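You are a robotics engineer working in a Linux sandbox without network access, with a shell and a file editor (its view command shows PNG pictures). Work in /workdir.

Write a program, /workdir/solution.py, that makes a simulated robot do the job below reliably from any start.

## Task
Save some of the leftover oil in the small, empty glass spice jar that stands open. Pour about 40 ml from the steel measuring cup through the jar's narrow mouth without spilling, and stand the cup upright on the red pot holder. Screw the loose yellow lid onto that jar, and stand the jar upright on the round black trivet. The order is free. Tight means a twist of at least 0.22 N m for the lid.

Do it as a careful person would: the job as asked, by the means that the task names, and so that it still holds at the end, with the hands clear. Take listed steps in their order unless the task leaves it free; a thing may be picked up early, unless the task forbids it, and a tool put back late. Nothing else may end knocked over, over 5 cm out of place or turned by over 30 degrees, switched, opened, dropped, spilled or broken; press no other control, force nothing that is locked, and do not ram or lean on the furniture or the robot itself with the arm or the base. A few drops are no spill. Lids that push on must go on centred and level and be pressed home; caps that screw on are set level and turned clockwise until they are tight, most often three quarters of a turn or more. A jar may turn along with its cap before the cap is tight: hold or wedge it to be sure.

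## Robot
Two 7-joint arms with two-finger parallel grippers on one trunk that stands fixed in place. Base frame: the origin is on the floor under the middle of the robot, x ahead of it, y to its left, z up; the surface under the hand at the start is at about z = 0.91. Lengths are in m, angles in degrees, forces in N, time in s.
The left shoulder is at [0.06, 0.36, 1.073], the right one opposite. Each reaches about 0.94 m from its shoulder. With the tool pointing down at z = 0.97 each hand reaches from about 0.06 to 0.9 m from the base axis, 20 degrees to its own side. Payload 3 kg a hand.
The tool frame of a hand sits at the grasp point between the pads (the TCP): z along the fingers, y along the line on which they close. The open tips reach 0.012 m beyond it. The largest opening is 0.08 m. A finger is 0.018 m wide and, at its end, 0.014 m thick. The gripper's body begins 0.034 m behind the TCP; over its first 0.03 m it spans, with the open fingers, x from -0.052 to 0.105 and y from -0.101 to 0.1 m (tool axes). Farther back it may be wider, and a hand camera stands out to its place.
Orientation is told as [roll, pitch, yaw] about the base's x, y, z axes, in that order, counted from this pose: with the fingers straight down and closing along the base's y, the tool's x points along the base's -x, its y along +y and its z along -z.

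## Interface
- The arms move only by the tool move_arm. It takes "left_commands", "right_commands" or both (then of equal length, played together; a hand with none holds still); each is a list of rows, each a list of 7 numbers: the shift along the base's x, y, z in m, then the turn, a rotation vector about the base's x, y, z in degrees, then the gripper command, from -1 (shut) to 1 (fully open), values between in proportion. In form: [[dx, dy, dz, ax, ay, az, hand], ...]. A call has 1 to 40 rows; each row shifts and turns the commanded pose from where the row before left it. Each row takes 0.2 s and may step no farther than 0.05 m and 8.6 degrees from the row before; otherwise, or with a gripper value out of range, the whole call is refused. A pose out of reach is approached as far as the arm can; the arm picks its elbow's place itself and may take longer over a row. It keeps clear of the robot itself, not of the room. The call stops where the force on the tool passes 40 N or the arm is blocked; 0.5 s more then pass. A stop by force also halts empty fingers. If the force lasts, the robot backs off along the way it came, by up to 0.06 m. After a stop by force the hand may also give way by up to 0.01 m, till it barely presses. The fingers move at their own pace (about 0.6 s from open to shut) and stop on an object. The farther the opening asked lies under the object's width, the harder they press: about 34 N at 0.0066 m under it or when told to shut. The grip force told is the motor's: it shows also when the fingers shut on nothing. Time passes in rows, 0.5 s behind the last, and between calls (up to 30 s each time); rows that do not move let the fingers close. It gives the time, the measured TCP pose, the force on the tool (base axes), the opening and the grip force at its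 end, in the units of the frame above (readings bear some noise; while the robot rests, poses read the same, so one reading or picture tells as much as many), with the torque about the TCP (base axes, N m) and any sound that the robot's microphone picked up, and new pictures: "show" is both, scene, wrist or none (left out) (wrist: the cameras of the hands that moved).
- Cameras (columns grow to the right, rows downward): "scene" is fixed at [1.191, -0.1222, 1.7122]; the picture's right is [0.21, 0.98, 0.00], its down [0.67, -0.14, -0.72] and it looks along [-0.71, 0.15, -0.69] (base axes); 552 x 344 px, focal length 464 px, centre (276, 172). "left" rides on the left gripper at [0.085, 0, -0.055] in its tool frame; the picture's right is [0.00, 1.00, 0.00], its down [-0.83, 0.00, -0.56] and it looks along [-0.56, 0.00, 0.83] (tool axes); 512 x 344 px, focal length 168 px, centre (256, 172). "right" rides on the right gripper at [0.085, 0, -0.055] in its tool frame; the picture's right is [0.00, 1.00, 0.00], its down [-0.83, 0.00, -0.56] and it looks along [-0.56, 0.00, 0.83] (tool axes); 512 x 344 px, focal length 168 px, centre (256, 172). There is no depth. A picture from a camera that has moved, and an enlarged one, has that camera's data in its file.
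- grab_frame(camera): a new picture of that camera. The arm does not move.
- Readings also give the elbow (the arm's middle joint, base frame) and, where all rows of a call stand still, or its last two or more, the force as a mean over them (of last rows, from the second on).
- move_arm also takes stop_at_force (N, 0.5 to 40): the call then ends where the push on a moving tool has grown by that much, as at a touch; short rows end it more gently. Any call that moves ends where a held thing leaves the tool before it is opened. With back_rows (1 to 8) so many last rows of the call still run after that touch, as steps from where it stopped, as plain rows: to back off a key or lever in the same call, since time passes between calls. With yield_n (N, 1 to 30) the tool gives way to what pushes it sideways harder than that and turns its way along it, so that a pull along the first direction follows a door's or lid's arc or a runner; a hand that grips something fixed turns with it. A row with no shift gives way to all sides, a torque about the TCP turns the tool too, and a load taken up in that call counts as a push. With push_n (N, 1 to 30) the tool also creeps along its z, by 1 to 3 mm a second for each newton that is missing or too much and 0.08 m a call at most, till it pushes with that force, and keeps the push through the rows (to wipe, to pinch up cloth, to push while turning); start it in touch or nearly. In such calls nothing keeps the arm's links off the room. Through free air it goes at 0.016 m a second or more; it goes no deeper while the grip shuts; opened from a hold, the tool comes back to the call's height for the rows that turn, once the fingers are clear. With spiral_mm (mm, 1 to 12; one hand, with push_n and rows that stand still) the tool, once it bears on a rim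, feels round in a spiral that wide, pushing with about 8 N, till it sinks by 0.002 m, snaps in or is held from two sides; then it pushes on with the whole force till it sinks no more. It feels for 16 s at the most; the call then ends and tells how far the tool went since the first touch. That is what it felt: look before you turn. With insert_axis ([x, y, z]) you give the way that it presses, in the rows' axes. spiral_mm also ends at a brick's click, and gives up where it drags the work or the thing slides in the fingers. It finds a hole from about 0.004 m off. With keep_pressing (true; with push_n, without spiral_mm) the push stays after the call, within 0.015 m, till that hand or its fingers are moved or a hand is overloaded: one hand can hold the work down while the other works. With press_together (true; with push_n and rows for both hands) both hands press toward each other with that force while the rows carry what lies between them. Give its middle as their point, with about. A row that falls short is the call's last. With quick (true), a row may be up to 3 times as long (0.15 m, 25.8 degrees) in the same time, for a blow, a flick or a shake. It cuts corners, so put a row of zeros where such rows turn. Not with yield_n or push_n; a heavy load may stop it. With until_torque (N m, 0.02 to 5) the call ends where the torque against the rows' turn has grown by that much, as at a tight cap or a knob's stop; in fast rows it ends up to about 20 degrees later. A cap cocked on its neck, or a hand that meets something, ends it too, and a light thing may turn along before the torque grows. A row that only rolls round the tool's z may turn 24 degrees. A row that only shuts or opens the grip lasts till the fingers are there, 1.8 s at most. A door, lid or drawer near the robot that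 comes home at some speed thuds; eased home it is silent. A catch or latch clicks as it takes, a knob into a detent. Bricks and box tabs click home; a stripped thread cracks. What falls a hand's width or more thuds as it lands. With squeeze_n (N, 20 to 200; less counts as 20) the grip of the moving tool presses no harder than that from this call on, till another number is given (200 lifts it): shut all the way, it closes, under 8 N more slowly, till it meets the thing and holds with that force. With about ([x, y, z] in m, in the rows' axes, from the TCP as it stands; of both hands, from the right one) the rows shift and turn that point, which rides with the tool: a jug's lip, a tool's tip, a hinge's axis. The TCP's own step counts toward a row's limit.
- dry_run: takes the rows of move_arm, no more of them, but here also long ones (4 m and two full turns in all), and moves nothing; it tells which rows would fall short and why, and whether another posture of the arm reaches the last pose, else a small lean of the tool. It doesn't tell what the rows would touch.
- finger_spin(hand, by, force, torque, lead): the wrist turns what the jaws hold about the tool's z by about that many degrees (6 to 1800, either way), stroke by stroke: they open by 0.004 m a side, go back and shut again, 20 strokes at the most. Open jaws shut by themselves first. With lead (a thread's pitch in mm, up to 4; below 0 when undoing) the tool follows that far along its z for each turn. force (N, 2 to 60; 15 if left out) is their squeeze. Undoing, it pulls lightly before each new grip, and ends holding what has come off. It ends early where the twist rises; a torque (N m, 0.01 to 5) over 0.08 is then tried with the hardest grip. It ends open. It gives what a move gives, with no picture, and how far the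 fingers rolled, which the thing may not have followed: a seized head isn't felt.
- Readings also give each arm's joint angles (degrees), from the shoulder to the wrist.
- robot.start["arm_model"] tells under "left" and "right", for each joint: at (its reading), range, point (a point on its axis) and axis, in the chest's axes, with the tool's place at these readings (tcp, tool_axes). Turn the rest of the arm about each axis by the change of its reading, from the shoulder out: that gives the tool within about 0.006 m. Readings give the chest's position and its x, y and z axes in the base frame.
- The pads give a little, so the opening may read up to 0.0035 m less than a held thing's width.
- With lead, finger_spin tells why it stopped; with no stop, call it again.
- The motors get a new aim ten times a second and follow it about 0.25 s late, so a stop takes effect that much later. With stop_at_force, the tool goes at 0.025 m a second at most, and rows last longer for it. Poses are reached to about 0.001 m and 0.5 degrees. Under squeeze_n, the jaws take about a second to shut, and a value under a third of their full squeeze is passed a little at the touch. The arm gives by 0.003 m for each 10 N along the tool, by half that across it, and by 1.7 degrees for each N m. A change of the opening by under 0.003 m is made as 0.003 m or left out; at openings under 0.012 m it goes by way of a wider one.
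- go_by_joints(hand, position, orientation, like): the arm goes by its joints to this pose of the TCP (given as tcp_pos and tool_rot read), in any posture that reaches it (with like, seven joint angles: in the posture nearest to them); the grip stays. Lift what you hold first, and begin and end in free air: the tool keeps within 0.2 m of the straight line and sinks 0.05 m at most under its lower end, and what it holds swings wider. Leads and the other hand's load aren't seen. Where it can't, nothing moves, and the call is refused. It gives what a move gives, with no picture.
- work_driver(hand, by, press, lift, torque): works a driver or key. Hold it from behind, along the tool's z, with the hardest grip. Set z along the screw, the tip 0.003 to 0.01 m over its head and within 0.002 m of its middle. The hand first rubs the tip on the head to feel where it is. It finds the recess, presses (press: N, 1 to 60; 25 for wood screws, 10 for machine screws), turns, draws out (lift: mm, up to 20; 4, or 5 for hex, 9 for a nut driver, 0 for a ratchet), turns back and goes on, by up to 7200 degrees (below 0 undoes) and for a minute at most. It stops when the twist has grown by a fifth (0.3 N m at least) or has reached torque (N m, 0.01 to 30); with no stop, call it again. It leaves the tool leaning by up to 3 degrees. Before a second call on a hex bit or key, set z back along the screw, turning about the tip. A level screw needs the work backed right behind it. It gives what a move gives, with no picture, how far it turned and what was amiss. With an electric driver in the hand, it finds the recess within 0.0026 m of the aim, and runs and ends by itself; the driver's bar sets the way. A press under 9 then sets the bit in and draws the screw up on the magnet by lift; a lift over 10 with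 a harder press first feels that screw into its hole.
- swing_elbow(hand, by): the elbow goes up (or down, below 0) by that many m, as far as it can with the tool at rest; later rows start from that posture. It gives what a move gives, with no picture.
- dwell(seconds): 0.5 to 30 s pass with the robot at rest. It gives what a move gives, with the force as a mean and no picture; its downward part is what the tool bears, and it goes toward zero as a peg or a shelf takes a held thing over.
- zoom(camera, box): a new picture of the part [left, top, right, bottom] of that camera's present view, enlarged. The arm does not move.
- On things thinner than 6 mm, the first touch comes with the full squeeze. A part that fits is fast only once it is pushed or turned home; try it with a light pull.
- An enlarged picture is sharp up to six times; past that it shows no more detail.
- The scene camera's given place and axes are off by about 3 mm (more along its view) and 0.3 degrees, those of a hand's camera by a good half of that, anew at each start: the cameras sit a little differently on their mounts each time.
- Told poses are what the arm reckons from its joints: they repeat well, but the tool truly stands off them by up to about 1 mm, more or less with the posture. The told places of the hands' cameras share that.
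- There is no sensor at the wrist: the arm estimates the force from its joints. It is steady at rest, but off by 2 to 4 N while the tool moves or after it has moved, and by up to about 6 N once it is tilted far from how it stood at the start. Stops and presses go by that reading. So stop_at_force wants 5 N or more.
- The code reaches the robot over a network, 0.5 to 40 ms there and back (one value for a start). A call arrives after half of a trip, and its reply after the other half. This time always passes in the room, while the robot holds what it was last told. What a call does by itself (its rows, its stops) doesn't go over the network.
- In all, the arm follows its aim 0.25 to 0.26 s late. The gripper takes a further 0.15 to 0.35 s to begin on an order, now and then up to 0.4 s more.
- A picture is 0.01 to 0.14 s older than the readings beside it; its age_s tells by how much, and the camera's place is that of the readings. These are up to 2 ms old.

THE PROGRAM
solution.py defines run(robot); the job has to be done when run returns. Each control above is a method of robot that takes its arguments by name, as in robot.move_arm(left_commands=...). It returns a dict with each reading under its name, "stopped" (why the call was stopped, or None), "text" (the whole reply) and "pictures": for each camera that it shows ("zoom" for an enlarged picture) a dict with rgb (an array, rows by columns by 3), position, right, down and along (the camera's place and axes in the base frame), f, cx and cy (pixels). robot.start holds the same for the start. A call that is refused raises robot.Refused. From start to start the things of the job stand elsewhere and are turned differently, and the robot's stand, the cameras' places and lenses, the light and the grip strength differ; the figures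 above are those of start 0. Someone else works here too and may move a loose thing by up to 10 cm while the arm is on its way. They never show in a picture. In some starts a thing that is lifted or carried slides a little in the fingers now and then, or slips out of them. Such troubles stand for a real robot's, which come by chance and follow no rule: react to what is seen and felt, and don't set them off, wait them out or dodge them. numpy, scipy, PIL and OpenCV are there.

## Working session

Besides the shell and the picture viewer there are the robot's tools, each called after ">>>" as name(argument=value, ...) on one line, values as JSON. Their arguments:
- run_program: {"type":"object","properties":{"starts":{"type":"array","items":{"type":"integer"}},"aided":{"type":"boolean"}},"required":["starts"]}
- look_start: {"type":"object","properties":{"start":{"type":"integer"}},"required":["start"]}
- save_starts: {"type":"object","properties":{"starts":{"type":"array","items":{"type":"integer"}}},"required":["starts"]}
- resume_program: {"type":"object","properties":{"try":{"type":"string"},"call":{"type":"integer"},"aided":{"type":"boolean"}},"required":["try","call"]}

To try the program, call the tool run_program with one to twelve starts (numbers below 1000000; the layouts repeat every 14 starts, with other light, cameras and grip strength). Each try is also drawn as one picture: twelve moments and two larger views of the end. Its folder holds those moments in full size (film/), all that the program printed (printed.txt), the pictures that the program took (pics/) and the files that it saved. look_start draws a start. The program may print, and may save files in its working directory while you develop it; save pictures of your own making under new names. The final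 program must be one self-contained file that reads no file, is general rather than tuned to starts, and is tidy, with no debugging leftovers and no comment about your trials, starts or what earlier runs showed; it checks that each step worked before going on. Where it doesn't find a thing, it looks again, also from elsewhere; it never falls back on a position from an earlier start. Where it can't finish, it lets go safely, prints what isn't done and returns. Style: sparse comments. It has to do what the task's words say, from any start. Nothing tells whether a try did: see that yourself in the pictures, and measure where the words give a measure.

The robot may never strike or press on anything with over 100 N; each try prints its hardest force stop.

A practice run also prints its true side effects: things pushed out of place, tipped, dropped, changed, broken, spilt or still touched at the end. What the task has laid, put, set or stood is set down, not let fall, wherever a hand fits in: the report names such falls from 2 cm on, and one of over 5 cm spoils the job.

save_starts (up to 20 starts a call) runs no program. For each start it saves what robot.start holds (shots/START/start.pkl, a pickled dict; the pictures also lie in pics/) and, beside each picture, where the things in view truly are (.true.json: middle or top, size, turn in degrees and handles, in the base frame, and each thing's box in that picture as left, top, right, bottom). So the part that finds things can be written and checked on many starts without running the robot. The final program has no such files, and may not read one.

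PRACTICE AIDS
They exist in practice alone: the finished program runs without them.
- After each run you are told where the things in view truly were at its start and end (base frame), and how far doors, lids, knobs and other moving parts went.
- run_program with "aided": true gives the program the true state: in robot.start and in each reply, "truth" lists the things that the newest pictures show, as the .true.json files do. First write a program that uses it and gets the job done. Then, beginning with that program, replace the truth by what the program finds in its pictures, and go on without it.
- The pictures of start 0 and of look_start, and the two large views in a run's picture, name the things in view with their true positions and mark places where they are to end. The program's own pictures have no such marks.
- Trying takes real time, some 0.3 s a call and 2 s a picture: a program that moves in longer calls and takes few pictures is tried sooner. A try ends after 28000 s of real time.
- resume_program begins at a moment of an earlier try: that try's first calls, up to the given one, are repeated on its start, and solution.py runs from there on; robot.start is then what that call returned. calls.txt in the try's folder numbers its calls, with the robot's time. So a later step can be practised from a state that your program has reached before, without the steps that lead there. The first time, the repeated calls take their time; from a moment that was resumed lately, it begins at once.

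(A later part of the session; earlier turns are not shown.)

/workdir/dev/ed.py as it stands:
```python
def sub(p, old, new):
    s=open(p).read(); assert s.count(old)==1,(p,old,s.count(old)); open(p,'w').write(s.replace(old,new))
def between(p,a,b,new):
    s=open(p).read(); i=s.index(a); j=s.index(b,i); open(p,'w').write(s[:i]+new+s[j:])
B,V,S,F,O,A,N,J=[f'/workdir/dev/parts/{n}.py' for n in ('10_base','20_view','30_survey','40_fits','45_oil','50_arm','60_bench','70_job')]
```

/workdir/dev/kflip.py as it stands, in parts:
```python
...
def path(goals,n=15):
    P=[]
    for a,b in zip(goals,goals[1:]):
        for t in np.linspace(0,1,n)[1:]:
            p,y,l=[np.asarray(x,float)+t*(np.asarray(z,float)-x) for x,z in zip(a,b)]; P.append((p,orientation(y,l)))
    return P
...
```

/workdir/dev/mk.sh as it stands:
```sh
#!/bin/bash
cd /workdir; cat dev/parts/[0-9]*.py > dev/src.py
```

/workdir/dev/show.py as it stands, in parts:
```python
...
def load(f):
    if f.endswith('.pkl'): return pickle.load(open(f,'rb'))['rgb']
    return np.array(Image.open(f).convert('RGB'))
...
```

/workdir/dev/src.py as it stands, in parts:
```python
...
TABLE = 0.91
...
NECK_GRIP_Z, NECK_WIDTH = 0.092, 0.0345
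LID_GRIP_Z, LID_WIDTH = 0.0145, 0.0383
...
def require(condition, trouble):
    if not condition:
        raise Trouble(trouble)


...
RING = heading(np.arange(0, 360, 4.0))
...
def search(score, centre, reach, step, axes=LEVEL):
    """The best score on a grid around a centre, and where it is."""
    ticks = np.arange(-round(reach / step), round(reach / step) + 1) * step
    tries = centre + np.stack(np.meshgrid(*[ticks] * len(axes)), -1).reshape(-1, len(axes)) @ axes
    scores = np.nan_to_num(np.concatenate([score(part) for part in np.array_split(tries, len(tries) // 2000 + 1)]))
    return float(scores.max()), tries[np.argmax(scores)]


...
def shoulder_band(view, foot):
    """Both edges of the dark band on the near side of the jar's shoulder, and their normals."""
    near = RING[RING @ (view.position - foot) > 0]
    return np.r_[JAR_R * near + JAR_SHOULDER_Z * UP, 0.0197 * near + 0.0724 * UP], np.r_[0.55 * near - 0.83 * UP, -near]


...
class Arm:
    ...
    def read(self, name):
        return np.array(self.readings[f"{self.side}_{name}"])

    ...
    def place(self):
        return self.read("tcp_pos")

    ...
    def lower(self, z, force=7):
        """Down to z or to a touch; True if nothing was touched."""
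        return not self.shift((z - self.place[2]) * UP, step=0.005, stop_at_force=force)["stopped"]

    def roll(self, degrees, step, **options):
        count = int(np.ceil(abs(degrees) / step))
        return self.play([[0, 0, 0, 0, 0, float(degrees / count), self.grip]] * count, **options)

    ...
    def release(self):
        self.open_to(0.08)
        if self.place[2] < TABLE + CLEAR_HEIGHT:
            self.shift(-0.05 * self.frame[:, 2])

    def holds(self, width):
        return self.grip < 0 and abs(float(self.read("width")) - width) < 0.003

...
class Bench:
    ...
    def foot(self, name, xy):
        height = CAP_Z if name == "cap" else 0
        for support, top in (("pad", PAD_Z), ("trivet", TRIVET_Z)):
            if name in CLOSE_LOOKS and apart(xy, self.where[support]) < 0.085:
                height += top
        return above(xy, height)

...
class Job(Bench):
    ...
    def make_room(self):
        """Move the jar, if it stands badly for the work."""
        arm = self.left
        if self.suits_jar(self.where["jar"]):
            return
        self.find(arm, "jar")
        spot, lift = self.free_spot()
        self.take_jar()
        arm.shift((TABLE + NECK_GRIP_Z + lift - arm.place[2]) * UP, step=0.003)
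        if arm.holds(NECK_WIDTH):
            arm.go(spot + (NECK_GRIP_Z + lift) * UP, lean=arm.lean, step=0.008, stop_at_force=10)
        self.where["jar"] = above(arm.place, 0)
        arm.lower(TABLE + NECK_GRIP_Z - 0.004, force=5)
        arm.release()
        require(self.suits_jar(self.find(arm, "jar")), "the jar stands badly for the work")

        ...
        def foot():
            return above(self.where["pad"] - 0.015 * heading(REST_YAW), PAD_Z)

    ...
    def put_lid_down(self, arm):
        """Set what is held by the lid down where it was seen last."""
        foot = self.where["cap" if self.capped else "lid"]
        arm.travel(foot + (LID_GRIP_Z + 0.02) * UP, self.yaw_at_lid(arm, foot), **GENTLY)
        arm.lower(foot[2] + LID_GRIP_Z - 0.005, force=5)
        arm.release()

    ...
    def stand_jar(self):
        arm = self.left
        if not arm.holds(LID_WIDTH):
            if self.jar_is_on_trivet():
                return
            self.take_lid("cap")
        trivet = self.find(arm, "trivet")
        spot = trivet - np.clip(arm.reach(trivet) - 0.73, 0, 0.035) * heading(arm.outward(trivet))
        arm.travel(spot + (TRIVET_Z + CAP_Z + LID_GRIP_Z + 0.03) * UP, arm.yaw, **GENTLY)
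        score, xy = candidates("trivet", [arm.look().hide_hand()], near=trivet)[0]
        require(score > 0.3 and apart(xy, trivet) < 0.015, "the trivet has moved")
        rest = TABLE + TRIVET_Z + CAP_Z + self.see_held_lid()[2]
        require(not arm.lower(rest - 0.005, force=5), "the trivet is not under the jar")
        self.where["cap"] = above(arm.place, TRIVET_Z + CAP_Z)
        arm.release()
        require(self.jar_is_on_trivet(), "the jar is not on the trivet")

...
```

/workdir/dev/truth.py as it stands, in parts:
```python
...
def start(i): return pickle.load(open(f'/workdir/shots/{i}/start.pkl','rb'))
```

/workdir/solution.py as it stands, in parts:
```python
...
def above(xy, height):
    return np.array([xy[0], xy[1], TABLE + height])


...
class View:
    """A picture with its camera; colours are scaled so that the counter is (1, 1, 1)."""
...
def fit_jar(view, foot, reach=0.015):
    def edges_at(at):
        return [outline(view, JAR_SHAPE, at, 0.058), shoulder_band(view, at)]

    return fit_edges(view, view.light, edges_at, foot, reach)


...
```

View /workdir/runs/037_start4011/film.png

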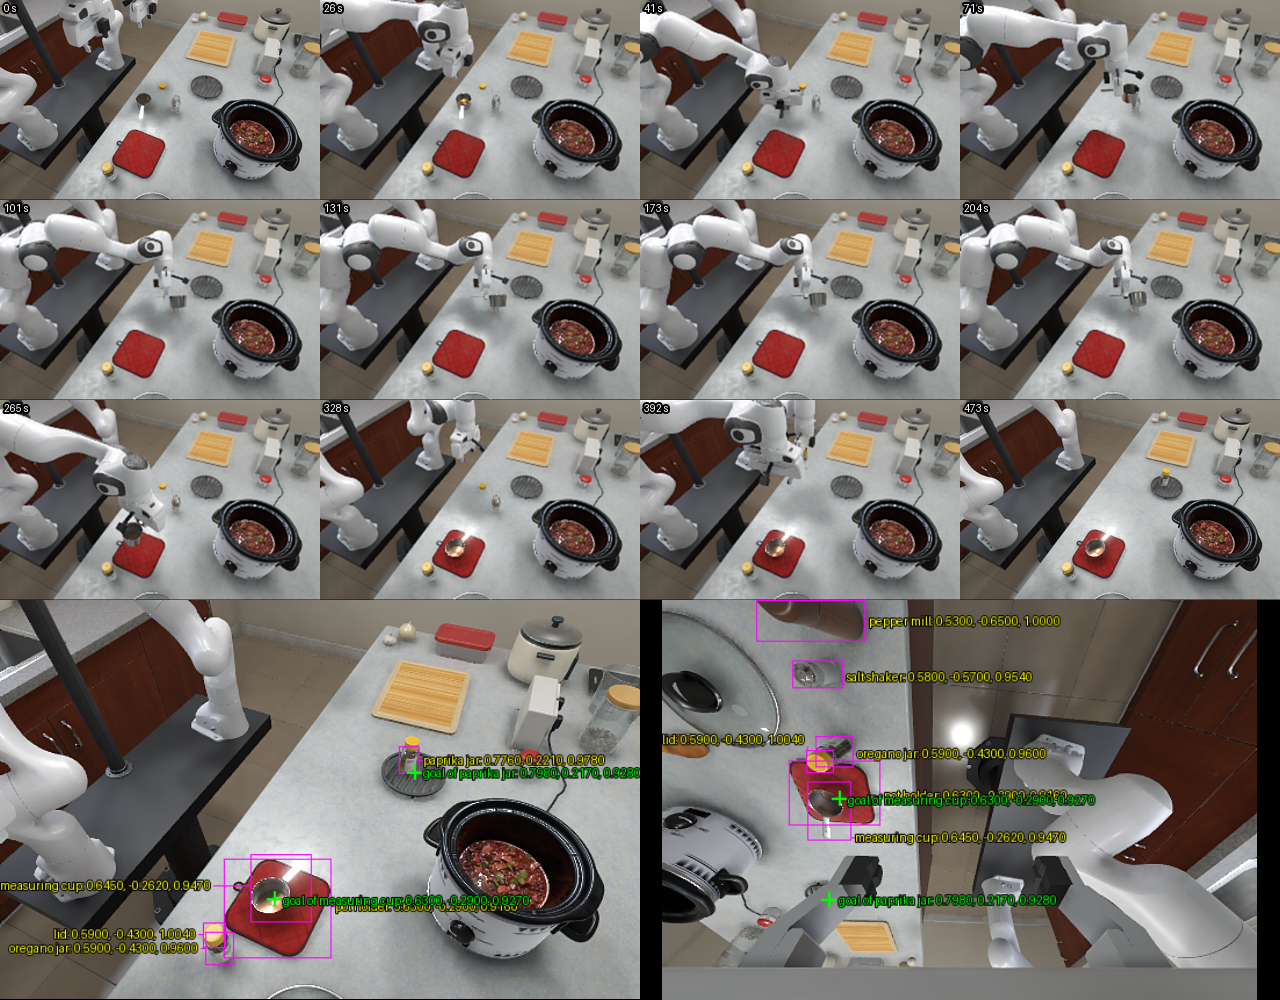

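>>> run_program(starts=[700009,700010,700023,700024,812345,23457,90211,333331,650,128764,999001,47802])

```text
start 700009: the program ran to its end; ended at 490 s after 268 calls; force stops 0; side effects: none; picture: runs/039_start700009/film.png
truly, at the start (base frame, m): measuring cup middle [0.441, -0.02, 0.936], turned -75.0 degrees; paprika jar middle [0.553, 0.009, 0.96], turned 10.0 degrees; pot holder middle [0.58, -0.24, 0.916], turned 90.0 degrees; trivet top [0.715, 0.293, 0.928], turned 10.0 degrees; lid middle [0.52, 0.17, 0.919], turned 90.0 degrees; lid middle [0.54, -0.38, 1.004], turned 90.0 degrees
truly, at the end (base frame, m): measuring cup middle [0.596, -0.213, 0.947], turned 75.0 degrees; paprika jar middle [0.718, 0.291, 0.978], turned -179.0 degrees; pot holder middle [0.58, -0.24, 0.916], turned 90.0 degrees; trivet top [0.715, 0.293, 0.928], turned 10.0 degrees; lid middle [0.5, -0.7, 1.087], turned 90.0 degrees; pepper mill middle [0.48, -0.6, 1.0], turned 90.0 degrees; lid middle [0.54, -0.38, 1.004], turned 90.0 degrees; hot sauce bottle middle [0.5, -0.7, 1.001], turned 90.0 degrees; salt shaker middle [0.53, -0.52, 0.954], turned 90.0 degrees; oregano jar middle [0.54, -0.38, 0.96], turned 90.0 degrees
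truly, parts that move: heat dial turns from 0 (shut) to 180 (open) degrees: 0 at the start, 0 to 0 on the way, 0 at the end; kitchen timer's dial turns from 0 (shut) to 355 (open) degrees: 0 at the start, 0 to 0 on the way, 0 at the end
The jar holds about 41 ml.
The lid is turned on with about 0.57 N m.
Done.

start 700010: the program ran to its end; ended at 527 s after 294 calls; force stops 0; side effects: none; picture: runs/039_start700010/film.png
truly, at the start (base frame, m): measuring cup middle [0.583, -0.082, 0.936], turned -122.0 degrees; paprika jar middle [0.758, -0.015, 0.96], turned -18.0 degrees; pot holder middle [0.63, -0.29, 0.916], turned 90.0 degrees; trivet top [0.77, 0.26, 0.928], turned 64.0 degrees; lid middle [0.59, -0.43, 1.004], turned 90.0 degrees; lid middle [0.57, 0.12, 0.919], turned 90.0 degrees
truly, at the end (base frame, m): measuring cup middle [0.645, -0.262, 0.947], turned 75.0 degrees; paprika jar middle [0.772, 0.259, 0.978], turned 170.0 degrees; pot holder middle [0.63, -0.29, 0.916], turned 90.0 degrees; trivet top [0.77, 0.26, 0.928], turned 63.0 degrees; lid middle [0.55, -0.75, 1.087], turned 90.0 degrees; pepper mill middle [0.53, -0.65, 1.0], turned 90.0 degrees; lid middle [0.59, -0.43, 1.004], turned 90.0 degrees; salt shaker middle [0.58, -0.57, 0.954], turned 90.0 degrees; oregano jar middle [0.59, -0.43, 0.96], turned 90.0 degrees; hot sauce bottle middle [0.55, -0.75, 1.001], turned 90.0 degrees
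truly, parts that move: heat dial turns from 0 (shut) to 180 (open) degrees: 0 at the start, 0 to 0 on the way, 0 at the end; kitchen timer's dial turns from 0 (shut) to 355 (open) degrees: 0 at the start, 0 to 0 on the way, 0 at the end
The jar holds about 41 ml.
The lid is turned on with about 0.51 N m.
Done.

start 700023: the program ran to its end; ended at 496 s after 271 calls; force stops 0; side effects: none; picture: runs/039_start700023/film.png
truly, at the start (base frame, m): measuring cup middle [0.441, -0.02, 0.936], turned -75.0 degrees; paprika jar middle [0.553, 0.009, 0.96], turned 10.0 degrees; pot holder middle [0.58, -0.24, 0.916], turned 90.0 degrees; trivet top [0.715, 0.293, 0.928], turned 10.0 degrees; lid middle [0.54, -0.38, 1.004], turned 90.0 degrees; trivet middle [0.715, 0.293, 0.919], turned 10.0 degrees; lid middle [0.52, 0.17, 0.919], turned 90.0 degrees; oregano jar middle [0.54, -0.38, 0.96], turned 90.0 degrees
truly, at the end (base frame, m): measuring cup middle [0.595, -0.209, 0.947], turned 75.0 degrees; paprika jar middle [0.718, 0.285, 0.978], turned -169.0 degrees; pot holder middle [0.58, -0.24, 0.916], turned 90.0 degrees; trivet top [0.715, 0.293, 0.928], turned 10.0 degrees; pepper mill middle [0.48, -0.6, 1.0], turned 90.0 degrees; lid middle [0.54, -0.38, 1.004], turned 90.0 degrees; hot sauce bottle middle [0.5, -0.7, 1.001], turned 90.0 degrees; salt shaker middle [0.53, -0.52, 0.954], turned 90.0 degrees; oregano jar middle [0.54, -0.38, 0.96], turned 90.0 degrees
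truly, parts that move: heat dial turns from 0 (shut) to 180 (open) degrees: 0 at the start, 0 to 0 on the way, 0 at the end; kitchen timer's dial turns from 0 (shut) to 355 (open) degrees: 0 at the start, 0 to 0 on the way, 0 at the end
The jar holds about 40 ml.
The lid is turned on with about 0.51 N m.
Done.

start 700024: the program ran to its end; ended at 506 s after 273 calls; force stops 0; side effects: none; picture: runs/039_start700024/film.png
truly, at the start (base frame, m): measuring cup middle [0.583, -0.082, 0.936], turned -122.0 degrees; paprika jar middle [0.758, -0.015, 0.96], turned -18.0 degrees; pot holder middle [0.63, -0.29, 0.916], turned 90.0 degrees; trivet top [0.77, 0.26, 0.928], turned 64.0 degrees; lid middle [0.59, -0.43, 1.004], turned 90.0 degrees; lid middle [0.57, 0.12, 0.919], turned 90.0 degrees; oregano jar middle [0.59, -0.43, 0.96], turned 90.0 degrees
truly, at the end (base frame, m): measuring cup middle [0.645, -0.264, 0.947], turned 75.0 degrees; paprika jar middle [0.769, 0.263, 0.978], turned 169.0 degrees; pot holder middle [0.63, -0.29, 0.916], turned 90.0 degrees; lid middle [0.55, -0.75, 1.087], turned 90.0 degrees; pepper mill middle [0.53, -0.65, 1.0], turned 90.0 degrees; lid middle [0.59, -0.43, 1.004], turned 90.0 degrees; salt shaker middle [0.58, -0.57, 0.954], turned 90.0 degrees; oregano jar middle [0.59, -0.43, 0.96], turned 90.0 degrees; hot sauce bottle middle [0.55, -0.75, 1.001], turned 90.0 degrees
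truly, parts that move: heat dial turns from 0 (shut) to 180 (open) degrees: 0 at the start, 0 to 0 on the way, 0 at the end; kitchen timer's dial turns from 0 (shut) to 355 (open) degrees: 0 at the start, 0 to 0 on the way, 0 at the end
The jar holds about 41 ml.
The lid is turned on with about 0.51 N m.
Done.

start 812345: the program ran to its end; ended at 490 s after 268 calls; force stops 0; side effects: none; picture: runs/039_start812345/film.png
truly, at the start (base frame, m): measuring cup middle [0.441, -0.02, 0.936], turned -75.0 degrees; paprika jar middle [0.553, 0.009, 0.96], turned 10.0 degrees; pot holder middle [0.58, -0.24, 0.916], turned 90.0 degrees; trivet top [0.715, 0.293, 0.928], turned 10.0 degrees; lid middle [0.54, -0.38, 1.004], turned 90.0 degrees; oregano jar middle [0.54, -0.38, 0.96], turned 90.0 degrees; heat dial middle [0.956, -0.176, 0.978], turned to 0.0 degrees (shut 0.0, open 180.0); lid middle [0.52, 0.17, 0.919], turned 90.0 degrees; glass lid middle [0.765, -0.47, 0.949], turned 115.0 degrees; trivet middle [0.715, 0.293, 0.919], turned 10.0 degrees; stoneware crock middle [1.0, -0.05, 1.043], turned -19.0 degrees; salt shaker middle [0.53, -0.52, 0.954], turned 90.0 degrees
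truly, at the end (base frame, m): measuring cup middle [0.597, -0.21, 0.947], turned 75.0 degrees; paprika jar middle [0.717, 0.293, 0.978], turned -161.0 degrees; pot holder middle [0.58, -0.24, 0.916], turned 90.0 degrees; trivet top [0.715, 0.293, 0.928], turned 10.0 degrees; pepper mill middle [0.48, -0.6, 1.0], turned 90.0 degrees; lid middle [0.54, -0.38, 1.004], turned 90.0 degrees; hot sauce bottle middle [0.5, -0.7, 1.001], turned 90.0 degrees; salt shaker middle [0.53, -0.52, 0.954], turned 90.0 degrees; oregano jar middle [0.54, -0.38, 0.96], turned 90.0 degrees
truly, parts that move: heat dial turns from 0 (shut) to 180 (open) degrees: 0 at the start, 0 to 0 on the way, 0 at the end; kitchen timer's dial turns from 0 (shut) to 355 (open) degrees: 0 at the start, 0 to 0 on the way, 0 at the end
The jar holds about 38 ml.
The lid is turned on with about 0.65 N m.
Done.

start 23457: the program ran to its end; ended at 477 s after 242 calls; force stops 0; side effects: none; picture: runs/039_start23457/film.png
truly, at the start (base frame, m): measuring cup middle [0.551, -0.08, 0.936], turned -68.0 degrees; paprika jar middle [0.699, -0.009, 0.96], turned -30.0 degrees; pot holder middle [0.63, -0.29, 0.916], turned 90.0 degrees; trivet top [0.798, 0.217, 0.928], turned 83.0 degrees; lid middle [0.59, -0.43, 1.004], turned 90.0 degrees; oregano jar middle [0.59, -0.43, 0.96], turned 90.0 degrees; lid middle [0.57, 0.12, 0.919], turned 90.0 degrees; salt shaker middle [0.58, -0.57, 0.954], turned 90.0 degrees
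truly, at the end (base frame, m): measuring cup middle [0.644, -0.263, 0.947], turned 75.0 degrees; paprika jar middle [0.777, 0.221, 0.978], turned 168.0 degrees; pot holder middle [0.63, -0.29, 0.916], turned 90.0 degrees; trivet top [0.798, 0.217, 0.928], turned 83.0 degrees; pepper mill middle [0.53, -0.65, 1.0], turned 90.0 degrees; lid middle [0.59, -0.43, 1.004], turned 90.0 degrees; salt shaker middle [0.58, -0.57, 0.954], turned 90.0 degrees; oregano jar middle [0.59, -0.43, 0.96], turned 90.0 degrees; hot sauce bottle middle [0.55, -0.75, 1.001], turned 90.0 degrees
truly, parts that move: heat dial turns from 0 (shut) to 180 (open) degrees: 0 at the start, 0 to 0 on the way, 0 at the end; kitchen timer's dial turns from 0 (shut) to 355 (open) degrees: 0 at the start, 0 to 0 on the way, 0 at the end
The jar holds about 39 ml.
The lid is turned on with about 0.57 N m.
Done.

start 90211: the program ran to its end; ended at 480 s after 265 calls; force stops 0; side effects: none; picture: runs/039_start90211/film.png
truly, at the start (base frame, m): measuring cup middle [0.441, -0.02, 0.936], turned -75.0 degrees; paprika jar middle [0.553, 0.009, 0.96], turned 10.0 degrees; pot holder middle [0.58, -0.24, 0.916], turned 90.0 degrees; trivet top [0.715, 0.293, 0.928], turned 10.0 degrees; lid middle [0.54, -0.38, 1.004], turned 90.0 degrees; oregano jar middle [0.54, -0.38, 0.96], turned 90.0 degrees; lid middle [0.52, 0.17, 0.919], turned 90.0 degrees; trivet middle [0.715, 0.293, 0.919], turned 10.0 degrees
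truly, at the end (base frame, m): measuring cup middle [0.597, -0.211, 0.947], turned 75.0 degrees; paprika jar middle [0.715, 0.296, 0.978], turned -169.0 degrees; pot holder middle [0.58, -0.24, 0.916], turned 90.0 degrees; trivet top [0.715, 0.293, 0.928], turned 10.0 degrees; pepper mill middle [0.48, -0.6, 1.0], turned 90.0 degrees; lid middle [0.54, -0.38, 1.004], turned 90.0 degrees; hot sauce bottle middle [0.5, -0.7, 1.001], turned 90.0 degrees; salt shaker middle [0.53, -0.52, 0.954], turned 90.0 degrees; oregano jar middle [0.54, -0.38, 0.96], turned 90.0 degrees
truly, parts that move: heat dial turns from 0 (shut) to 180 (open) degrees: 0 at the start, 0 to 0 on the way, 0 at the end; kitchen timer's dial turns from 0 (shut) to 355 (open) degrees: 0 at the start, 0 to 0 on the way, 0 at the end
The jar holds about 40 ml.
The lid is turned on with about 0.54 N m.
Done.

start 333331: the program ran to its end; ended at 516 s after 289 calls; force stops 0; side effects: none; picture: runs/039_start333331/film.png
truly, at the start (base frame, m): measuring cup middle [0.603, -0.022, 0.936], turned -140.0 degrees; paprika jar middle [0.794, 0.037, 0.96], turned -112.0 degrees; pot holder middle [0.63, -0.29, 0.916], turned 90.0 degrees; trivet top [0.729, 0.235, 0.928], turned -13.0 degrees; lid middle [0.59, -0.43, 1.004], turned 90.0 degrees; lid middle [0.57, 0.12, 0.919], turned 90.0 degrees; oregano jar middle [0.59, -0.43, 0.96], turned 90.0 degrees
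truly, at the end (base frame, m): measuring cup middle [0.645, -0.263, 0.947], turned 75.0 degrees; paprika jar middle [0.733, 0.237, 0.978], turned 62.0 degrees; pot holder middle [0.63, -0.29, 0.916], turned 90.0 degrees; trivet top [0.729, 0.235, 0.928], turned -13.0 degrees; lid middle [0.55, -0.75, 1.087], turned 90.0 degrees; pepper mill middle [0.53, -0.65, 1.0], turned 90.0 degrees; lid middle [0.59, -0.43, 1.004], turned 90.0 degrees; salt shaker middle [0.58, -0.57, 0.954], turned 90.0 degrees; oregano jar middle [0.59, -0.43, 0.96], turned 90.0 degrees; hot sauce bottle middle [0.55, -0.75, 1.001], turned 90.0 degrees
truly, parts that move: heat dial turns from 0 (shut) to 180 (open) degrees: 0 at the start, 0 to 0 on the way, 0 at the end; kitchen timer's dial turns from 0 (shut) to 355 (open) degrees: 0 at the start, 0 to 0 on the way, 0 at the end
The jar holds about 41 ml.
The lid is turned on with about 0.67 N m.
Done.

start 650: the program ran to its end; ended at 519 s after 278 calls; force stops 0; side effects: none; picture: runs/039_start650/film.png
truly, at the start (base frame, m): measuring cup middle [0.455, -0.063, 0.936], turned -36.0 degrees; paprika jar middle [0.717, 0.169, 0.96], turned 18.0 degrees; pot holder middle [0.58, -0.29, 0.916], turned 90.0 degrees; trivet top [0.49, 0.274, 0.928], turned -156.0 degrees; trivet middle [0.49, 0.274, 0.919], turned -156.0 degrees; lid middle [0.52, 0.12, 0.919], turned 90.0 degrees; lid middle [0.54, -0.43, 1.004], turned 90.0 degrees
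truly, at the end (base frame, m): measuring cup middle [0.597, -0.26, 0.947], turned 75.0 degrees; paprika jar middle [0.493, 0.276, 0.978], turned -160.0 degrees; pot holder middle [0.58, -0.29, 0.916], turned 90.0 degrees; trivet top [0.49, 0.274, 0.928], turned -156.0 degrees; lid middle [0.54, -0.43, 1.004], turned 90.0 degrees; pepper mill middle [0.48, -0.65, 1.0], turned 90.0 degrees; lid middle [0.493, 0.276, 1.022], turned 129.0 degrees; salt shaker middle [0.53, -0.57, 0.954], turned 90.0 degrees; oregano jar middle [0.54, -0.43, 0.96], turned 90.0 degrees; hot sauce bottle middle [0.5, -0.75, 1.001], turned 90.0 degrees
truly, parts that move: kitchen timer's dial turns from 0 (shut) to 355 (open) degrees: 0 at the start, 0 to 0 on the way, 0 at the end; heat dial turns from 0 (shut) to 180 (open) degrees: 0 at the start, 0 to 0 on the way, 0 at the end
The jar holds about 39 ml.
The lid is turned on with about 0.45 N m.
Done.

start 128764: the program ran to its end; ended at 504 s after 272 calls; force stops 0; side effects: none; picture: runs/039_start128764/film.png
truly, at the start (base frame, m): measuring cup middle [0.455, -0.063, 0.936], turned -36.0 degrees; paprika jar middle [0.717, 0.169, 0.96], turned 18.0 degrees; pot holder middle [0.58, -0.29, 0.916], turned 90.0 degrees; trivet top [0.49, 0.274, 0.928], turned -156.0 degrees; trivet middle [0.49, 0.274, 0.919], turned -156.0 degrees; lid middle [0.54, -0.43, 1.004], turned 90.0 degrees; lid middle [0.52, 0.12, 0.919], turned 90.0 degrees
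truly, at the end (base frame, m): measuring cup middle [0.596, -0.262, 0.947], turned 75.0 degrees; paprika jar middle [0.495, 0.273, 0.978], turned -161.0 degrees; pot holder middle [0.58, -0.29, 0.916], turned 90.0 degrees; trivet top [0.49, 0.274, 0.928], turned -156.0 degrees; lid middle [0.54, -0.43, 1.004], turned 90.0 degrees; pepper mill middle [0.48, -0.65, 1.0], turned 90.0 degrees; lid middle [0.495, 0.273, 1.022], turned 129.0 degrees; salt shaker middle [0.53, -0.57, 0.954], turned 90.0 degrees; oregano jar middle [0.54, -0.43, 0.96], turned 90.0 degrees
truly, parts that move: kitchen timer's dial turns from 0 (shut) to 355 (open) degrees: 0 at the start, 0 to 0 on the way, 0 at the end; heat dial turns from 0 (shut) to 180 (open) degrees: 0 at the start, 0 to 0 on the way, 0 at the end
The jar holds about 40 ml.
The lid is turned on with about 0.54 N m.
Done.

start 999001: the program ran to its end; ended at 505 s after 271 calls; force stops 0; side effects: none; picture: runs/039_start999001/film.png
truly, at the start (base frame, m): measuring cup middle [0.406, 0.008, 0.936], turned 162.0 degrees; paprika jar middle [0.386, 0.151, 0.96], turned 133.0 degrees; pot holder middle [0.484, -0.213, 0.916], turned -17.0 degrees; trivet top [0.629, 0.232, 0.928], turned -59.0 degrees; lid middle [0.47, 0.12, 0.919], turned 90.0 degrees; stoneware crock middle [0.95, -0.1, 1.043], turned -19.0 degrees; trivet middle [0.629, 0.232, 0.919], turned -59.0 degrees; lid middle [0.49, -0.43, 1.004], turned 90.0 degrees
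truly, at the end (base frame, m): measuring cup middle [0.485, -0.194, 0.947], turned 74.0 degrees; paprika jar middle [0.627, 0.231, 0.978], turned -40.0 degrees; pot holder middle [0.484, -0.213, 0.916], turned -17.0 degrees; trivet top [0.629, 0.232, 0.928], turned -59.0 degrees; lid middle [0.45, -0.75, 1.087], turned 90.0 degrees; lid middle [0.49, -0.43, 1.004], turned 90.0 degrees; pepper mill middle [0.43, -0.65, 1.0], turned 90.0 degrees; salt shaker middle [0.48, -0.57, 0.954], turned 90.0 degrees; oregano jar middle [0.49, -0.43, 0.96], turned 90.0 degrees; hot sauce bottle middle [0.45, -0.75, 1.001], turned 90.0 degrees
truly, parts that move: heat dial turns from 0 (shut) to 180 (open) degrees: 0 at the start, 0 to 0 on the way, 0 at the end; kitchen timer's dial turns from 0 (shut) to 355 (open) degrees: 0 at the start, 0 to 0 on the way, 0 at the end
The jar holds about 39 ml.
The lid is turned on with about 0.52 N m.
Done.

start 47802: the program ran to its end; ended at 502 s after 271 calls; force stops 0; side effects: none; picture: runs/039_start47802/film.png
truly, at the start (base frame, m): measuring cup middle [0.455, -0.063, 0.936], turned -36.0 degrees; paprika jar middle [0.717, 0.169, 0.96], turned 18.0 degrees; pot holder middle [0.58, -0.29, 0.916], turned 90.0 degrees; trivet top [0.49, 0.274, 0.928], turned -156.0 degrees; trivet middle [0.49, 0.274, 0.919], turned -156.0 degrees; lid middle [0.52, 0.12, 0.919], turned 90.0 degrees; lid middle [0.54, -0.43, 1.004], turned 90.0 degrees
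truly, at the end (base frame, m): measuring cup middle [0.597, -0.262, 0.947], turned 75.0 degrees; paprika jar middle [0.493, 0.276, 0.978], turned -176.0 degrees; pot holder middle [0.58, -0.29, 0.916], turned 90.0 degrees; trivet top [0.49, 0.274, 0.928], turned -156.0 degrees; lid middle [0.5, -0.75, 1.087], turned 90.0 degrees; lid middle [0.54, -0.43, 1.004], turned 90.0 degrees; pepper mill middle [0.48, -0.65, 1.0], turned 90.0 degrees; lid middle [0.493, 0.276, 1.022], turned 114.0 degrees; salt shaker middle [0.53, -0.57, 0.954], turned 90.0 degrees; oregano jar middle [0.54, -0.43, 0.96], turned 90.0 degrees; hot sauce bottle middle [0.5, -0.75, 1.001], turned 90.0 degrees
truly, parts that move: kitchen timer's dial turns from 0 (shut) to 355 (open) degrees: 0 at the start, 0 to 0 on the way, 0 at the end; heat dial turns from 0 (shut) to 180 (open) degrees: 0 at the start, 0 to 0 on the way, 0 at the end
The jar holds about 40 ml.
The lid is turned on with about 0.60 N m.
Done.
```

```bash
cd /workdir; for d in 038_start51021 037_start4009; do echo $d; awk '{c[$4]++} END{for(k in c) printf "%s=%d ",k,c[k]; print ""}' runs/$d/calls.txt; awk '{printf "%s", substr($4,1,1)}' runs/$d/calls.txt | sed 's/g/g/g'; echo; done
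```

```text
038_start51021
zoom=26 grab_frame=36 move_arm=154 go_by_joints=19 dwell=63 
mmdgdggmmdzmdzdgmdzmdzmdggmdgmdzmgmgmdzmgmgmdzmdzmdzmdzmmmmmmmmmmdzmgmmgmdzmmdzmmdgmmdgmmdgmdgmdgmdgmdgmdgmdgmdgmdgmdgmdgmdgmdgmdgmdgmdgmdgmdgmdgmdgmdgdmmmgmdgdgmdgmmmmmmgmmdzmdzmmgmgmdgmdzmgmgmdzmdzmmdzmmdzmmmmmmdzdzmmmmmmmmmmmmdzgmmmmmmmmmmmmmmmmmmmmmmmmmmmmmmgmmdgmmdgdzmmmmmdgmdzmgmgmdgmdzmmgmm
037_start4009
zoom=21 grab_frame=33 move_arm=147 go_by_joints=19 dwell=55 
mmdgdggmgmdzmgmgmdzmgmgmdzmdzmdzmmmmmmmmmmdzmgmmgmdzmmdzmmdgmmdgmmdgmdgmdgmdgmdgmdgmdgmdgmdgmdgmdgmdgmdgmdgmdgmdgmdgmdgmdgmdgmdgdmmmgmdgdgmdgmmmmmmgmmdzmdzmmgmgmdgmdzmgmgmmdzmdzmmdzmmdzmmmmmmdzdzmmmmmmmmmmmmdzgmmmmmmmmmmmmmmmmmmmmmmmmmmmmmgmmdgmmdgdzmmmmmdgmdzmgmgmdgmdzmmgmm
```

```bash
cd /workdir; ls runs/038_start51021/pics | head -24 | tr '\n' ' '; echo; cat runs/038_start51021/pics/$(ls runs/038_start51021/pics | grep zoom.json | head -1) | head -c 600; echo; python - <<'E'
import glob,json,numpy as np,collections,re
by=collections.defaultdict(list)
for d in sorted(glob.glob('runs/03[789]_*')):
    s=int(re.search(r'start(\d+)',d)[1])
    calls=[l.split() for l in open(d+'/calls.txt')]
    seq=''.join({'move_arm':'m','dwell':'d','grab_frame':'f','zoom':'z','go_by_joints':'j'}[c[3]] for c in calls)
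    m=re.search(r'zmdzmdz(m{8,})',seq[:110])
    dur=None
    if m:
        i=m.start(1); t=[float(c[1]) for c in calls[i-1:i+7]]; dur=np.round(np.diff(t),1).tolist()
    by[s%14].append((s,dur))
for k in sorted(by):
    for s,dur in by[k]:
        if dur: print(k,s,dur)
E
```

```text
000_left.json 000_left.png 000_right.json 000_right.png 000_scene.json 000_scene.png 004_left.json 004_left.png 006_right.json 006_right.png 012_zoom.json 012_zoom.png 016_zoom.json 016_zoom.png 018_left.json 018_left.png 021_zoom.json 021_zoom.png 025_zoom.json 025_zoom.png 028_left.json 028_left.png 033_left.json 033_left.png 
{"position": [0.4212, 0.1076, 1.1647], "right": [-0.0002, 1.0, -0.0004], "down": [0.8267, 0.0004, 0.5626], "along": [0.5626, -0.0002, -0.8267], "f": 390.9, "cx": 259.7, "cy": 400.3, "age_s": 0.027}
1 4005 [2.2, 1.5, 1.8, 6.1, 1.7, 1.1, 1.4]
1 51017 [2.4, 1.3, 2.0, 6.1, 1.8, 1.4, 1.1]
3 4007 [2.4, 1.3, 3.0, 9.1, 2.4, 1.5, 1.1]
3 51019 [2.2, 1.4, 2.9, 9.5, 2.5, 1.1, 1.7]
3 999001 [2.4, 1.4, 2.9, 9.2, 2.3, 1.5, 1.1]
5 4009 [2.3, 1.4, 1.9, 4.3, 1.8, 1.1, 1.3]
5 51021 [2.2, 1.7, 1.8, 4.2, 1.7, 1.5, 1.1]
5 333331 [2.2, 1.4, 1.9, 4.2, 1.9, 1.2, 1.1]
6 4010 [2.4, 2.6, 1.9, 2.5, 1.7, 1.4, 1.3]
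6 51022 [2.4, 1.3, 1.7, 2.4, 1.9, 1.1, 1.1]
6 128764 [2.4, 1.8, 1.9, 2.5, 1.7, 0.9, 1.3]
6 47802 [2.4, 1.5, 1.9, 2.4, 1.9, 1.2, 1.1]
6 650 [2.4, 1.3, 1.8, 2.4, 1.6, 1.2, 1.6]
9 700009 [2.4, 1.3, 1.7, 2.3, 1.8, 1.4, 1.1]
9 700023 [2.3, 1.4, 1.7, 2.2, 1.6, 1.1, 1.6]
9 812345 [2.3, 1.9, 1.7, 2.2, 1.7, 1.4, 1.8]
9 90211 [2.4, 1.4, 1.9, 2.2, 1.9, 1.1, 1.1]
10 700010 [3.2, 1.8, 1.9, 4.0, 1.9, 1.2, 1.3]
10 700024 [2.2, 1.9, 1.9, 3.3, 1.7, 1.5, 1.2]
11 4001 [2.4, 1.5, 1.9, 3.7, 1.7, 1.2, 1.1]
11 51013 [2.2, 1.8, 1.8, 3.3, 1.0, 1.1, 1.7]
12 4002 [2.4, 1.3, 1.9, 3.6, 1.5, 1.4, 1.6]
12 51014 [2.2, 1.6, 1.7, 3.5, 1.8, 0.9, 1.1]
```

```bash
cd /workdir; python - <<'E'
import glob,json,numpy as np
for d in ('038_start51013','037_start4001'):
    print(d)
    for f in sorted(glob.glob(f'runs/{d}/pics/*.json'))[5:12]:
        print('  ',f.split('/')[-1], json.load(open(f))['position'])
E
sed -n 28,48p runs/038_start51013/calls.txt | tr '\n' ';'; echo; cat dev/show.py
```

```text
038_start51013
   014_zoom.json [0.7626, 0.0448, 1.1649]
   023_zoom.json [0.5849, -0.0943, 1.2047]
   031_zoom.json [0.7616, 0.0436, 1.1643]
   035_zoom.json [0.8157, 0.0185, 1.1614]
   038_zoom.json [0.826, 0.0144, 1.1128]
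   053_zoom.json [0.7094, 0.0794, 1.1652]
   063_zoom.json [0.6804, -0.1269, 1.136]
037_start4001
   014_zoom.json [0.7594, 0.0403, 1.1651]
   023_zoom.json [0.588, -0.0954, 1.2057]
   031_zoom.json [0.7607, 0.0431, 1.1652]
   034_zoom.json [0.8154, 0.0186, 1.161]
   038_zoom.json [0.824, 0.0143, 1.1127]
   053_zoom.json [0.7098, 0.0891, 1.1651]
   063_zoom.json [0.6793, -0.1254, 1.1343]
28 39.6 s dwell;29 39.6 s zoom;30 42.2 s move_arm;31 43.2 s dwell;32 43.2 s zoom;33 45.4 s move_arm;34 47.2 s move_arm;35 49.0 s move_arm;36 52.3 s move_arm;37 53.3 s move_arm;38 54.4 s move_arm;39 56.1 s move_arm;40 57.8 s move_arm;41 58.5 s move_arm;42 59.9 s move_arm;43 60.9 s dwell;44 60.9 s zoom;45 62.2 s move_arm;46 64.5 s go_by_joints;47 65.2 s move_arm;48 66.5 s move_arm;
import sys,pickle,numpy as np,cv2
from PIL import Image
def load(f):
    if f.endswith('.pkl'): return pickle.load(open(f,'rb'))['rgb']
    return np.array(Image.open(f).convert('RGB'))
def tile(ims,ncol,out='/workdir/dev/t.png',names=None,W=1600):
    w=W//ncol; h=int(w*344/512); o=[]
    for i,im in enumerate(ims):
        k=min(w/im.shape[1],h/im.shape[0]); im=cv2.resize(im,(int(im.shape[1]*k),int(im.shape[0]*k)),interpolation=cv2.INTER_AREA)
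        c=np.zeros((h,w,3),np.uint8); c[:im.shape[0],:im.shape[1]]=im
        if names: cv2.putText(c,names[i],(3,12),0,0.4,(255,255,0),1)
        o.append(c)
    while len(o)%ncol: o.append(o[0]*0)
    Image.fromarray(np.vstack([np.hstack(o[i:i+ncol]) for i in range(0,len(o),ncol)])).save(out)
if __name__=='__main__':
    fs=sys.argv[2:]; tile([load(f) for f in fs],int(sys.argv[1]),names=[f.replace('runs/','').replace('start','')[:-4] for f in fs])
```

```bash
cd /workdir; python dev/show.py 3 runs/038_start51013/pics/053_zoom.png runs/037_start4001/pics/053_zoom.png runs/038_start51021/pics/004_left.png runs/038_start51021/pics/012_zoom.png runs/038_start51021/pics/018_left.png runs/038_start51021/pics/021_zoom.png; python - <<'E'
import json,glob,numpy as np,sys
sys.path.insert(0,'/workdir')
from PIL import Image
import solution as S
for d in ('038_start51013','037_start4001'):
    f=f'/workdir/runs/{d}/pics/053_zoom'
    p=json.load(open(f+'.json')); p['rgb']=np.array(Image.open(f+'.png').convert('RGB'))
    print(d,S.fit_jar(S.View(p),S.above(p['position'],0),0.04))
E
rm -rf /workdir/__pycache__
```

```text
Traceback (most recent call last):
  File "<stdin>", line 8, in <module>
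  File "/workdir/solution.py", line 338, in fit_jar
    return fit_edges(view, view.light, edges_at, foot, reach)
  File "/workdir/solution.py", line 330, in fit_edges
    quality, foot = search(score, foot, reach, step, axes)
                    ~~~~~~^^^^^^^^^^^^^^^^^^^^^^^^^^^^^^^^
  File "/workdir/solution.py", line 296, in search
    scores = np.nan_to_num(np.concatenate([score(part) for part in np.array_split(tries, len(tries) // 2000 + 1)]))
                                           ~~~~~^^^^^^
  File "/workdir/solution.py", line 325, in score
    steps = [contrast(view, image, feet[:, None] + offsets, width * normals) for offsets, normals in edges]
             ~~~~~~~~^^^^^^^^^^^^^^^^^^^^^^^^^^^^^^^^^^^^^^^^^^^^^^^^^^^^^^^
  File "/workdir/solution.py", line 301, in contrast
    return view.sample(points + across, image) - view.sample(points - across, image)
           ~~~~~~~~~~~^^^^^^^^^^^^^^^^^^^^^^^^
  File "/workdir/solution.py", line 102, in sample
    rows = uv.reshape(-1, uv.shape[-2], 2)
ValueError: cannot reshape array of size 0 into shape (0,2)
```

View /workdir/dev/t.png

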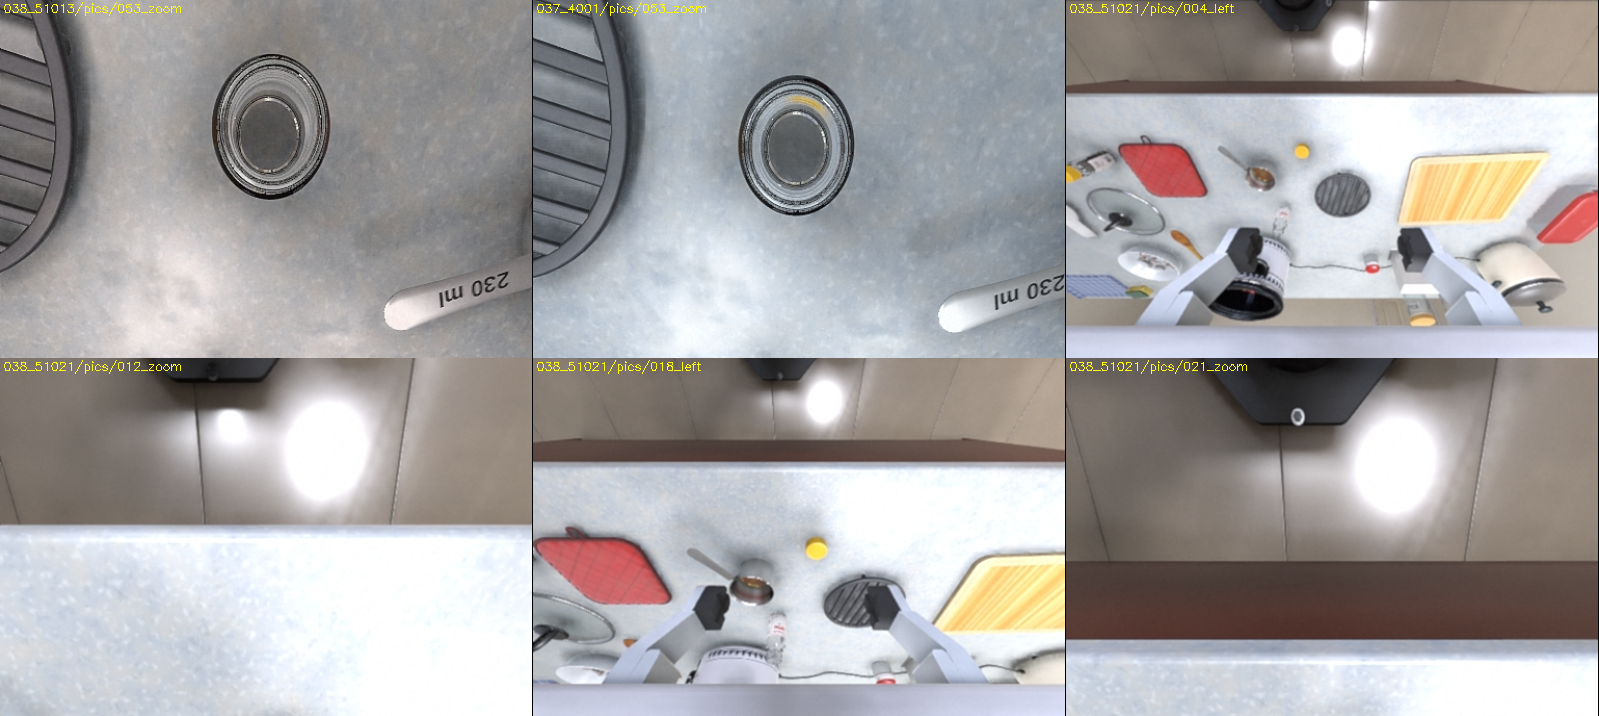

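```bash
cd /workdir; python - <<'E'
import glob,re,collections,numpy as np
R=collections.defaultdict(list)
for d in sorted(glob.glob('runs/02[6-9]_*')+glob.glob('runs/03[0-36]_*')):
    try: L=open(d+'/log.txt').read().split('\n')
    except: continue
    ctx=None
    for l in L:
        if l.startswith('>> ') and l.split()[1] in ('take_jar','set_lid_on','stand_jar','put_cup_down','take_lid','take_cup','put_lid_down'): ctx=l.split()[1]
        m=re.search(r"lower \[([\d.]+)\] \{'force': 5\} at \[\s*\S+\s+\S+\s+([\d.]+)\s*\]",l)
        if m: R[ctx].append((round(1000*(float(m[2])-float(m[1])),1),d[5:]))
        m=re.search(r"open_to \[0.08\] \{\} at \[\s*\S+\s+\S+\s+([\d.]+)\s*\]",l)
        if m and ctx=='put_cup_down': R[ctx].append((round(1000*(float(m[1])-0.91),1),d[5:])); ctx=None
for k,v in R.items():
    a=np.array([x for x,_ in v]); print(k,len(a),np.percentile(a,[0,10,50,90]),sorted(v)[-4:])
E
```

```text
put_cup_down 95 [56.7 59.4 60.1 60.9] [(61.5, '032_start31'), (61.8, '032_start31'), (62.3, '031_start29'), (62.5, '036_start300')]
set_lid_on 82 [4.2  5.23 6.55 7.4 ] [(8.0, '031_start29'), (8.1, '032_start36'), (8.2, '032_start30'), (8.3, '032_start29')]
stand_jar 72 [3.4  3.91 4.75 5.5 ] [(5.9, '031_start29'), (6.1, '030_start30'), (6.1, '033_start201'), (6.4, '032_start29')]
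take_jar 41 [3.2 3.4 6.5 8.5] [(10.1, '028_start17'), (10.3, '031_start37'), (10.4, '033_start205'), (16.4, '031_start31')]
take_lid 7 [4.1  4.28 4.7  5.1 ] [(4.7, '032_start32'), (4.9, '030_start28'), (4.9, '031_start38'), (5.4, '032_start28')]
```

```bash
cd /workdir; cp solution.py dev/bak/final_v1.py; python - <<'E'
import sys; sys.path.insert(0,'dev')
from ed import *
sub(F,'near = RING[RING @ (view.position - foot) > 0]','near = RING[RING @ (view.position - foot) >= 0]')
sub(A,'''    def roll(self, degrees''','''    def set_down(self, z):
        """Lower a load to its rest at about z; True if it touched. An early touch has to come twice."""
        touched = not self.lower(z - 0.005, force=5)
        if touched and self.place[2] > z + 0.003:
            touched = not self.lower(z - 0.005, force=5)
        return touched

    def roll(self, degrees''')
sub(J,'''        arm.lower(TABLE + NECK_GRIP_Z - 0.004, force=5)
        arm.release()
''','''        require(arm.holds(NECK_WIDTH), "the jar slipped out of the hand")
        arm.set_down(TABLE + NECK_GRIP_Z)
        arm.release()
''')
sub(J,'arm.lower(foot[2] + LID_GRIP_Z - 0.005, force=5)','arm.set_down(foot[2] + LID_GRIP_Z)')
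sub(J,'require(not arm.lower(rest - 0.005, force=5), "the trivet is not under the jar")','require(arm.set_down(rest), "the trivet is not under the jar")')
E
bash dev/mk.sh; cp dev/src.py solution.py; diff dev/bak/final_v1.py solution.py; awk 'length>120' solution.py; python -B -c "import solution"
```

```text
318c318
<     near = RING[RING @ (view.position - foot) > 0]
---
>     near = RING[RING @ (view.position - foot) >= 0]
657a658,664
>     def set_down(self, z):
>         """Lower a load to its rest at about z; True if it touched. An early touch has to come twice."""
>         touched = not self.lower(z - 0.005, force=5)
>         if touched and self.place[2] > z + 0.003:
>             touched = not self.lower(z - 0.005, force=5)
>         return touched
> 
873c880,881
<         arm.lower(TABLE + NECK_GRIP_Z - 0.004, force=5)
---
>         require(arm.holds(NECK_WIDTH), "the jar slipped out of the hand")
>         arm.set_down(TABLE + NECK_GRIP_Z)
1073c1081
<         arm.lower(foot[2] + LID_GRIP_Z - 0.005, force=5)
---
>         arm.set_down(foot[2] + LID_GRIP_Z)
1215c1223
<         require(not arm.lower(rest - 0.005, force=5), "the trivet is not under the jar")
---
>         require(arm.set_down(rest), "the trivet is not under the jar")
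```

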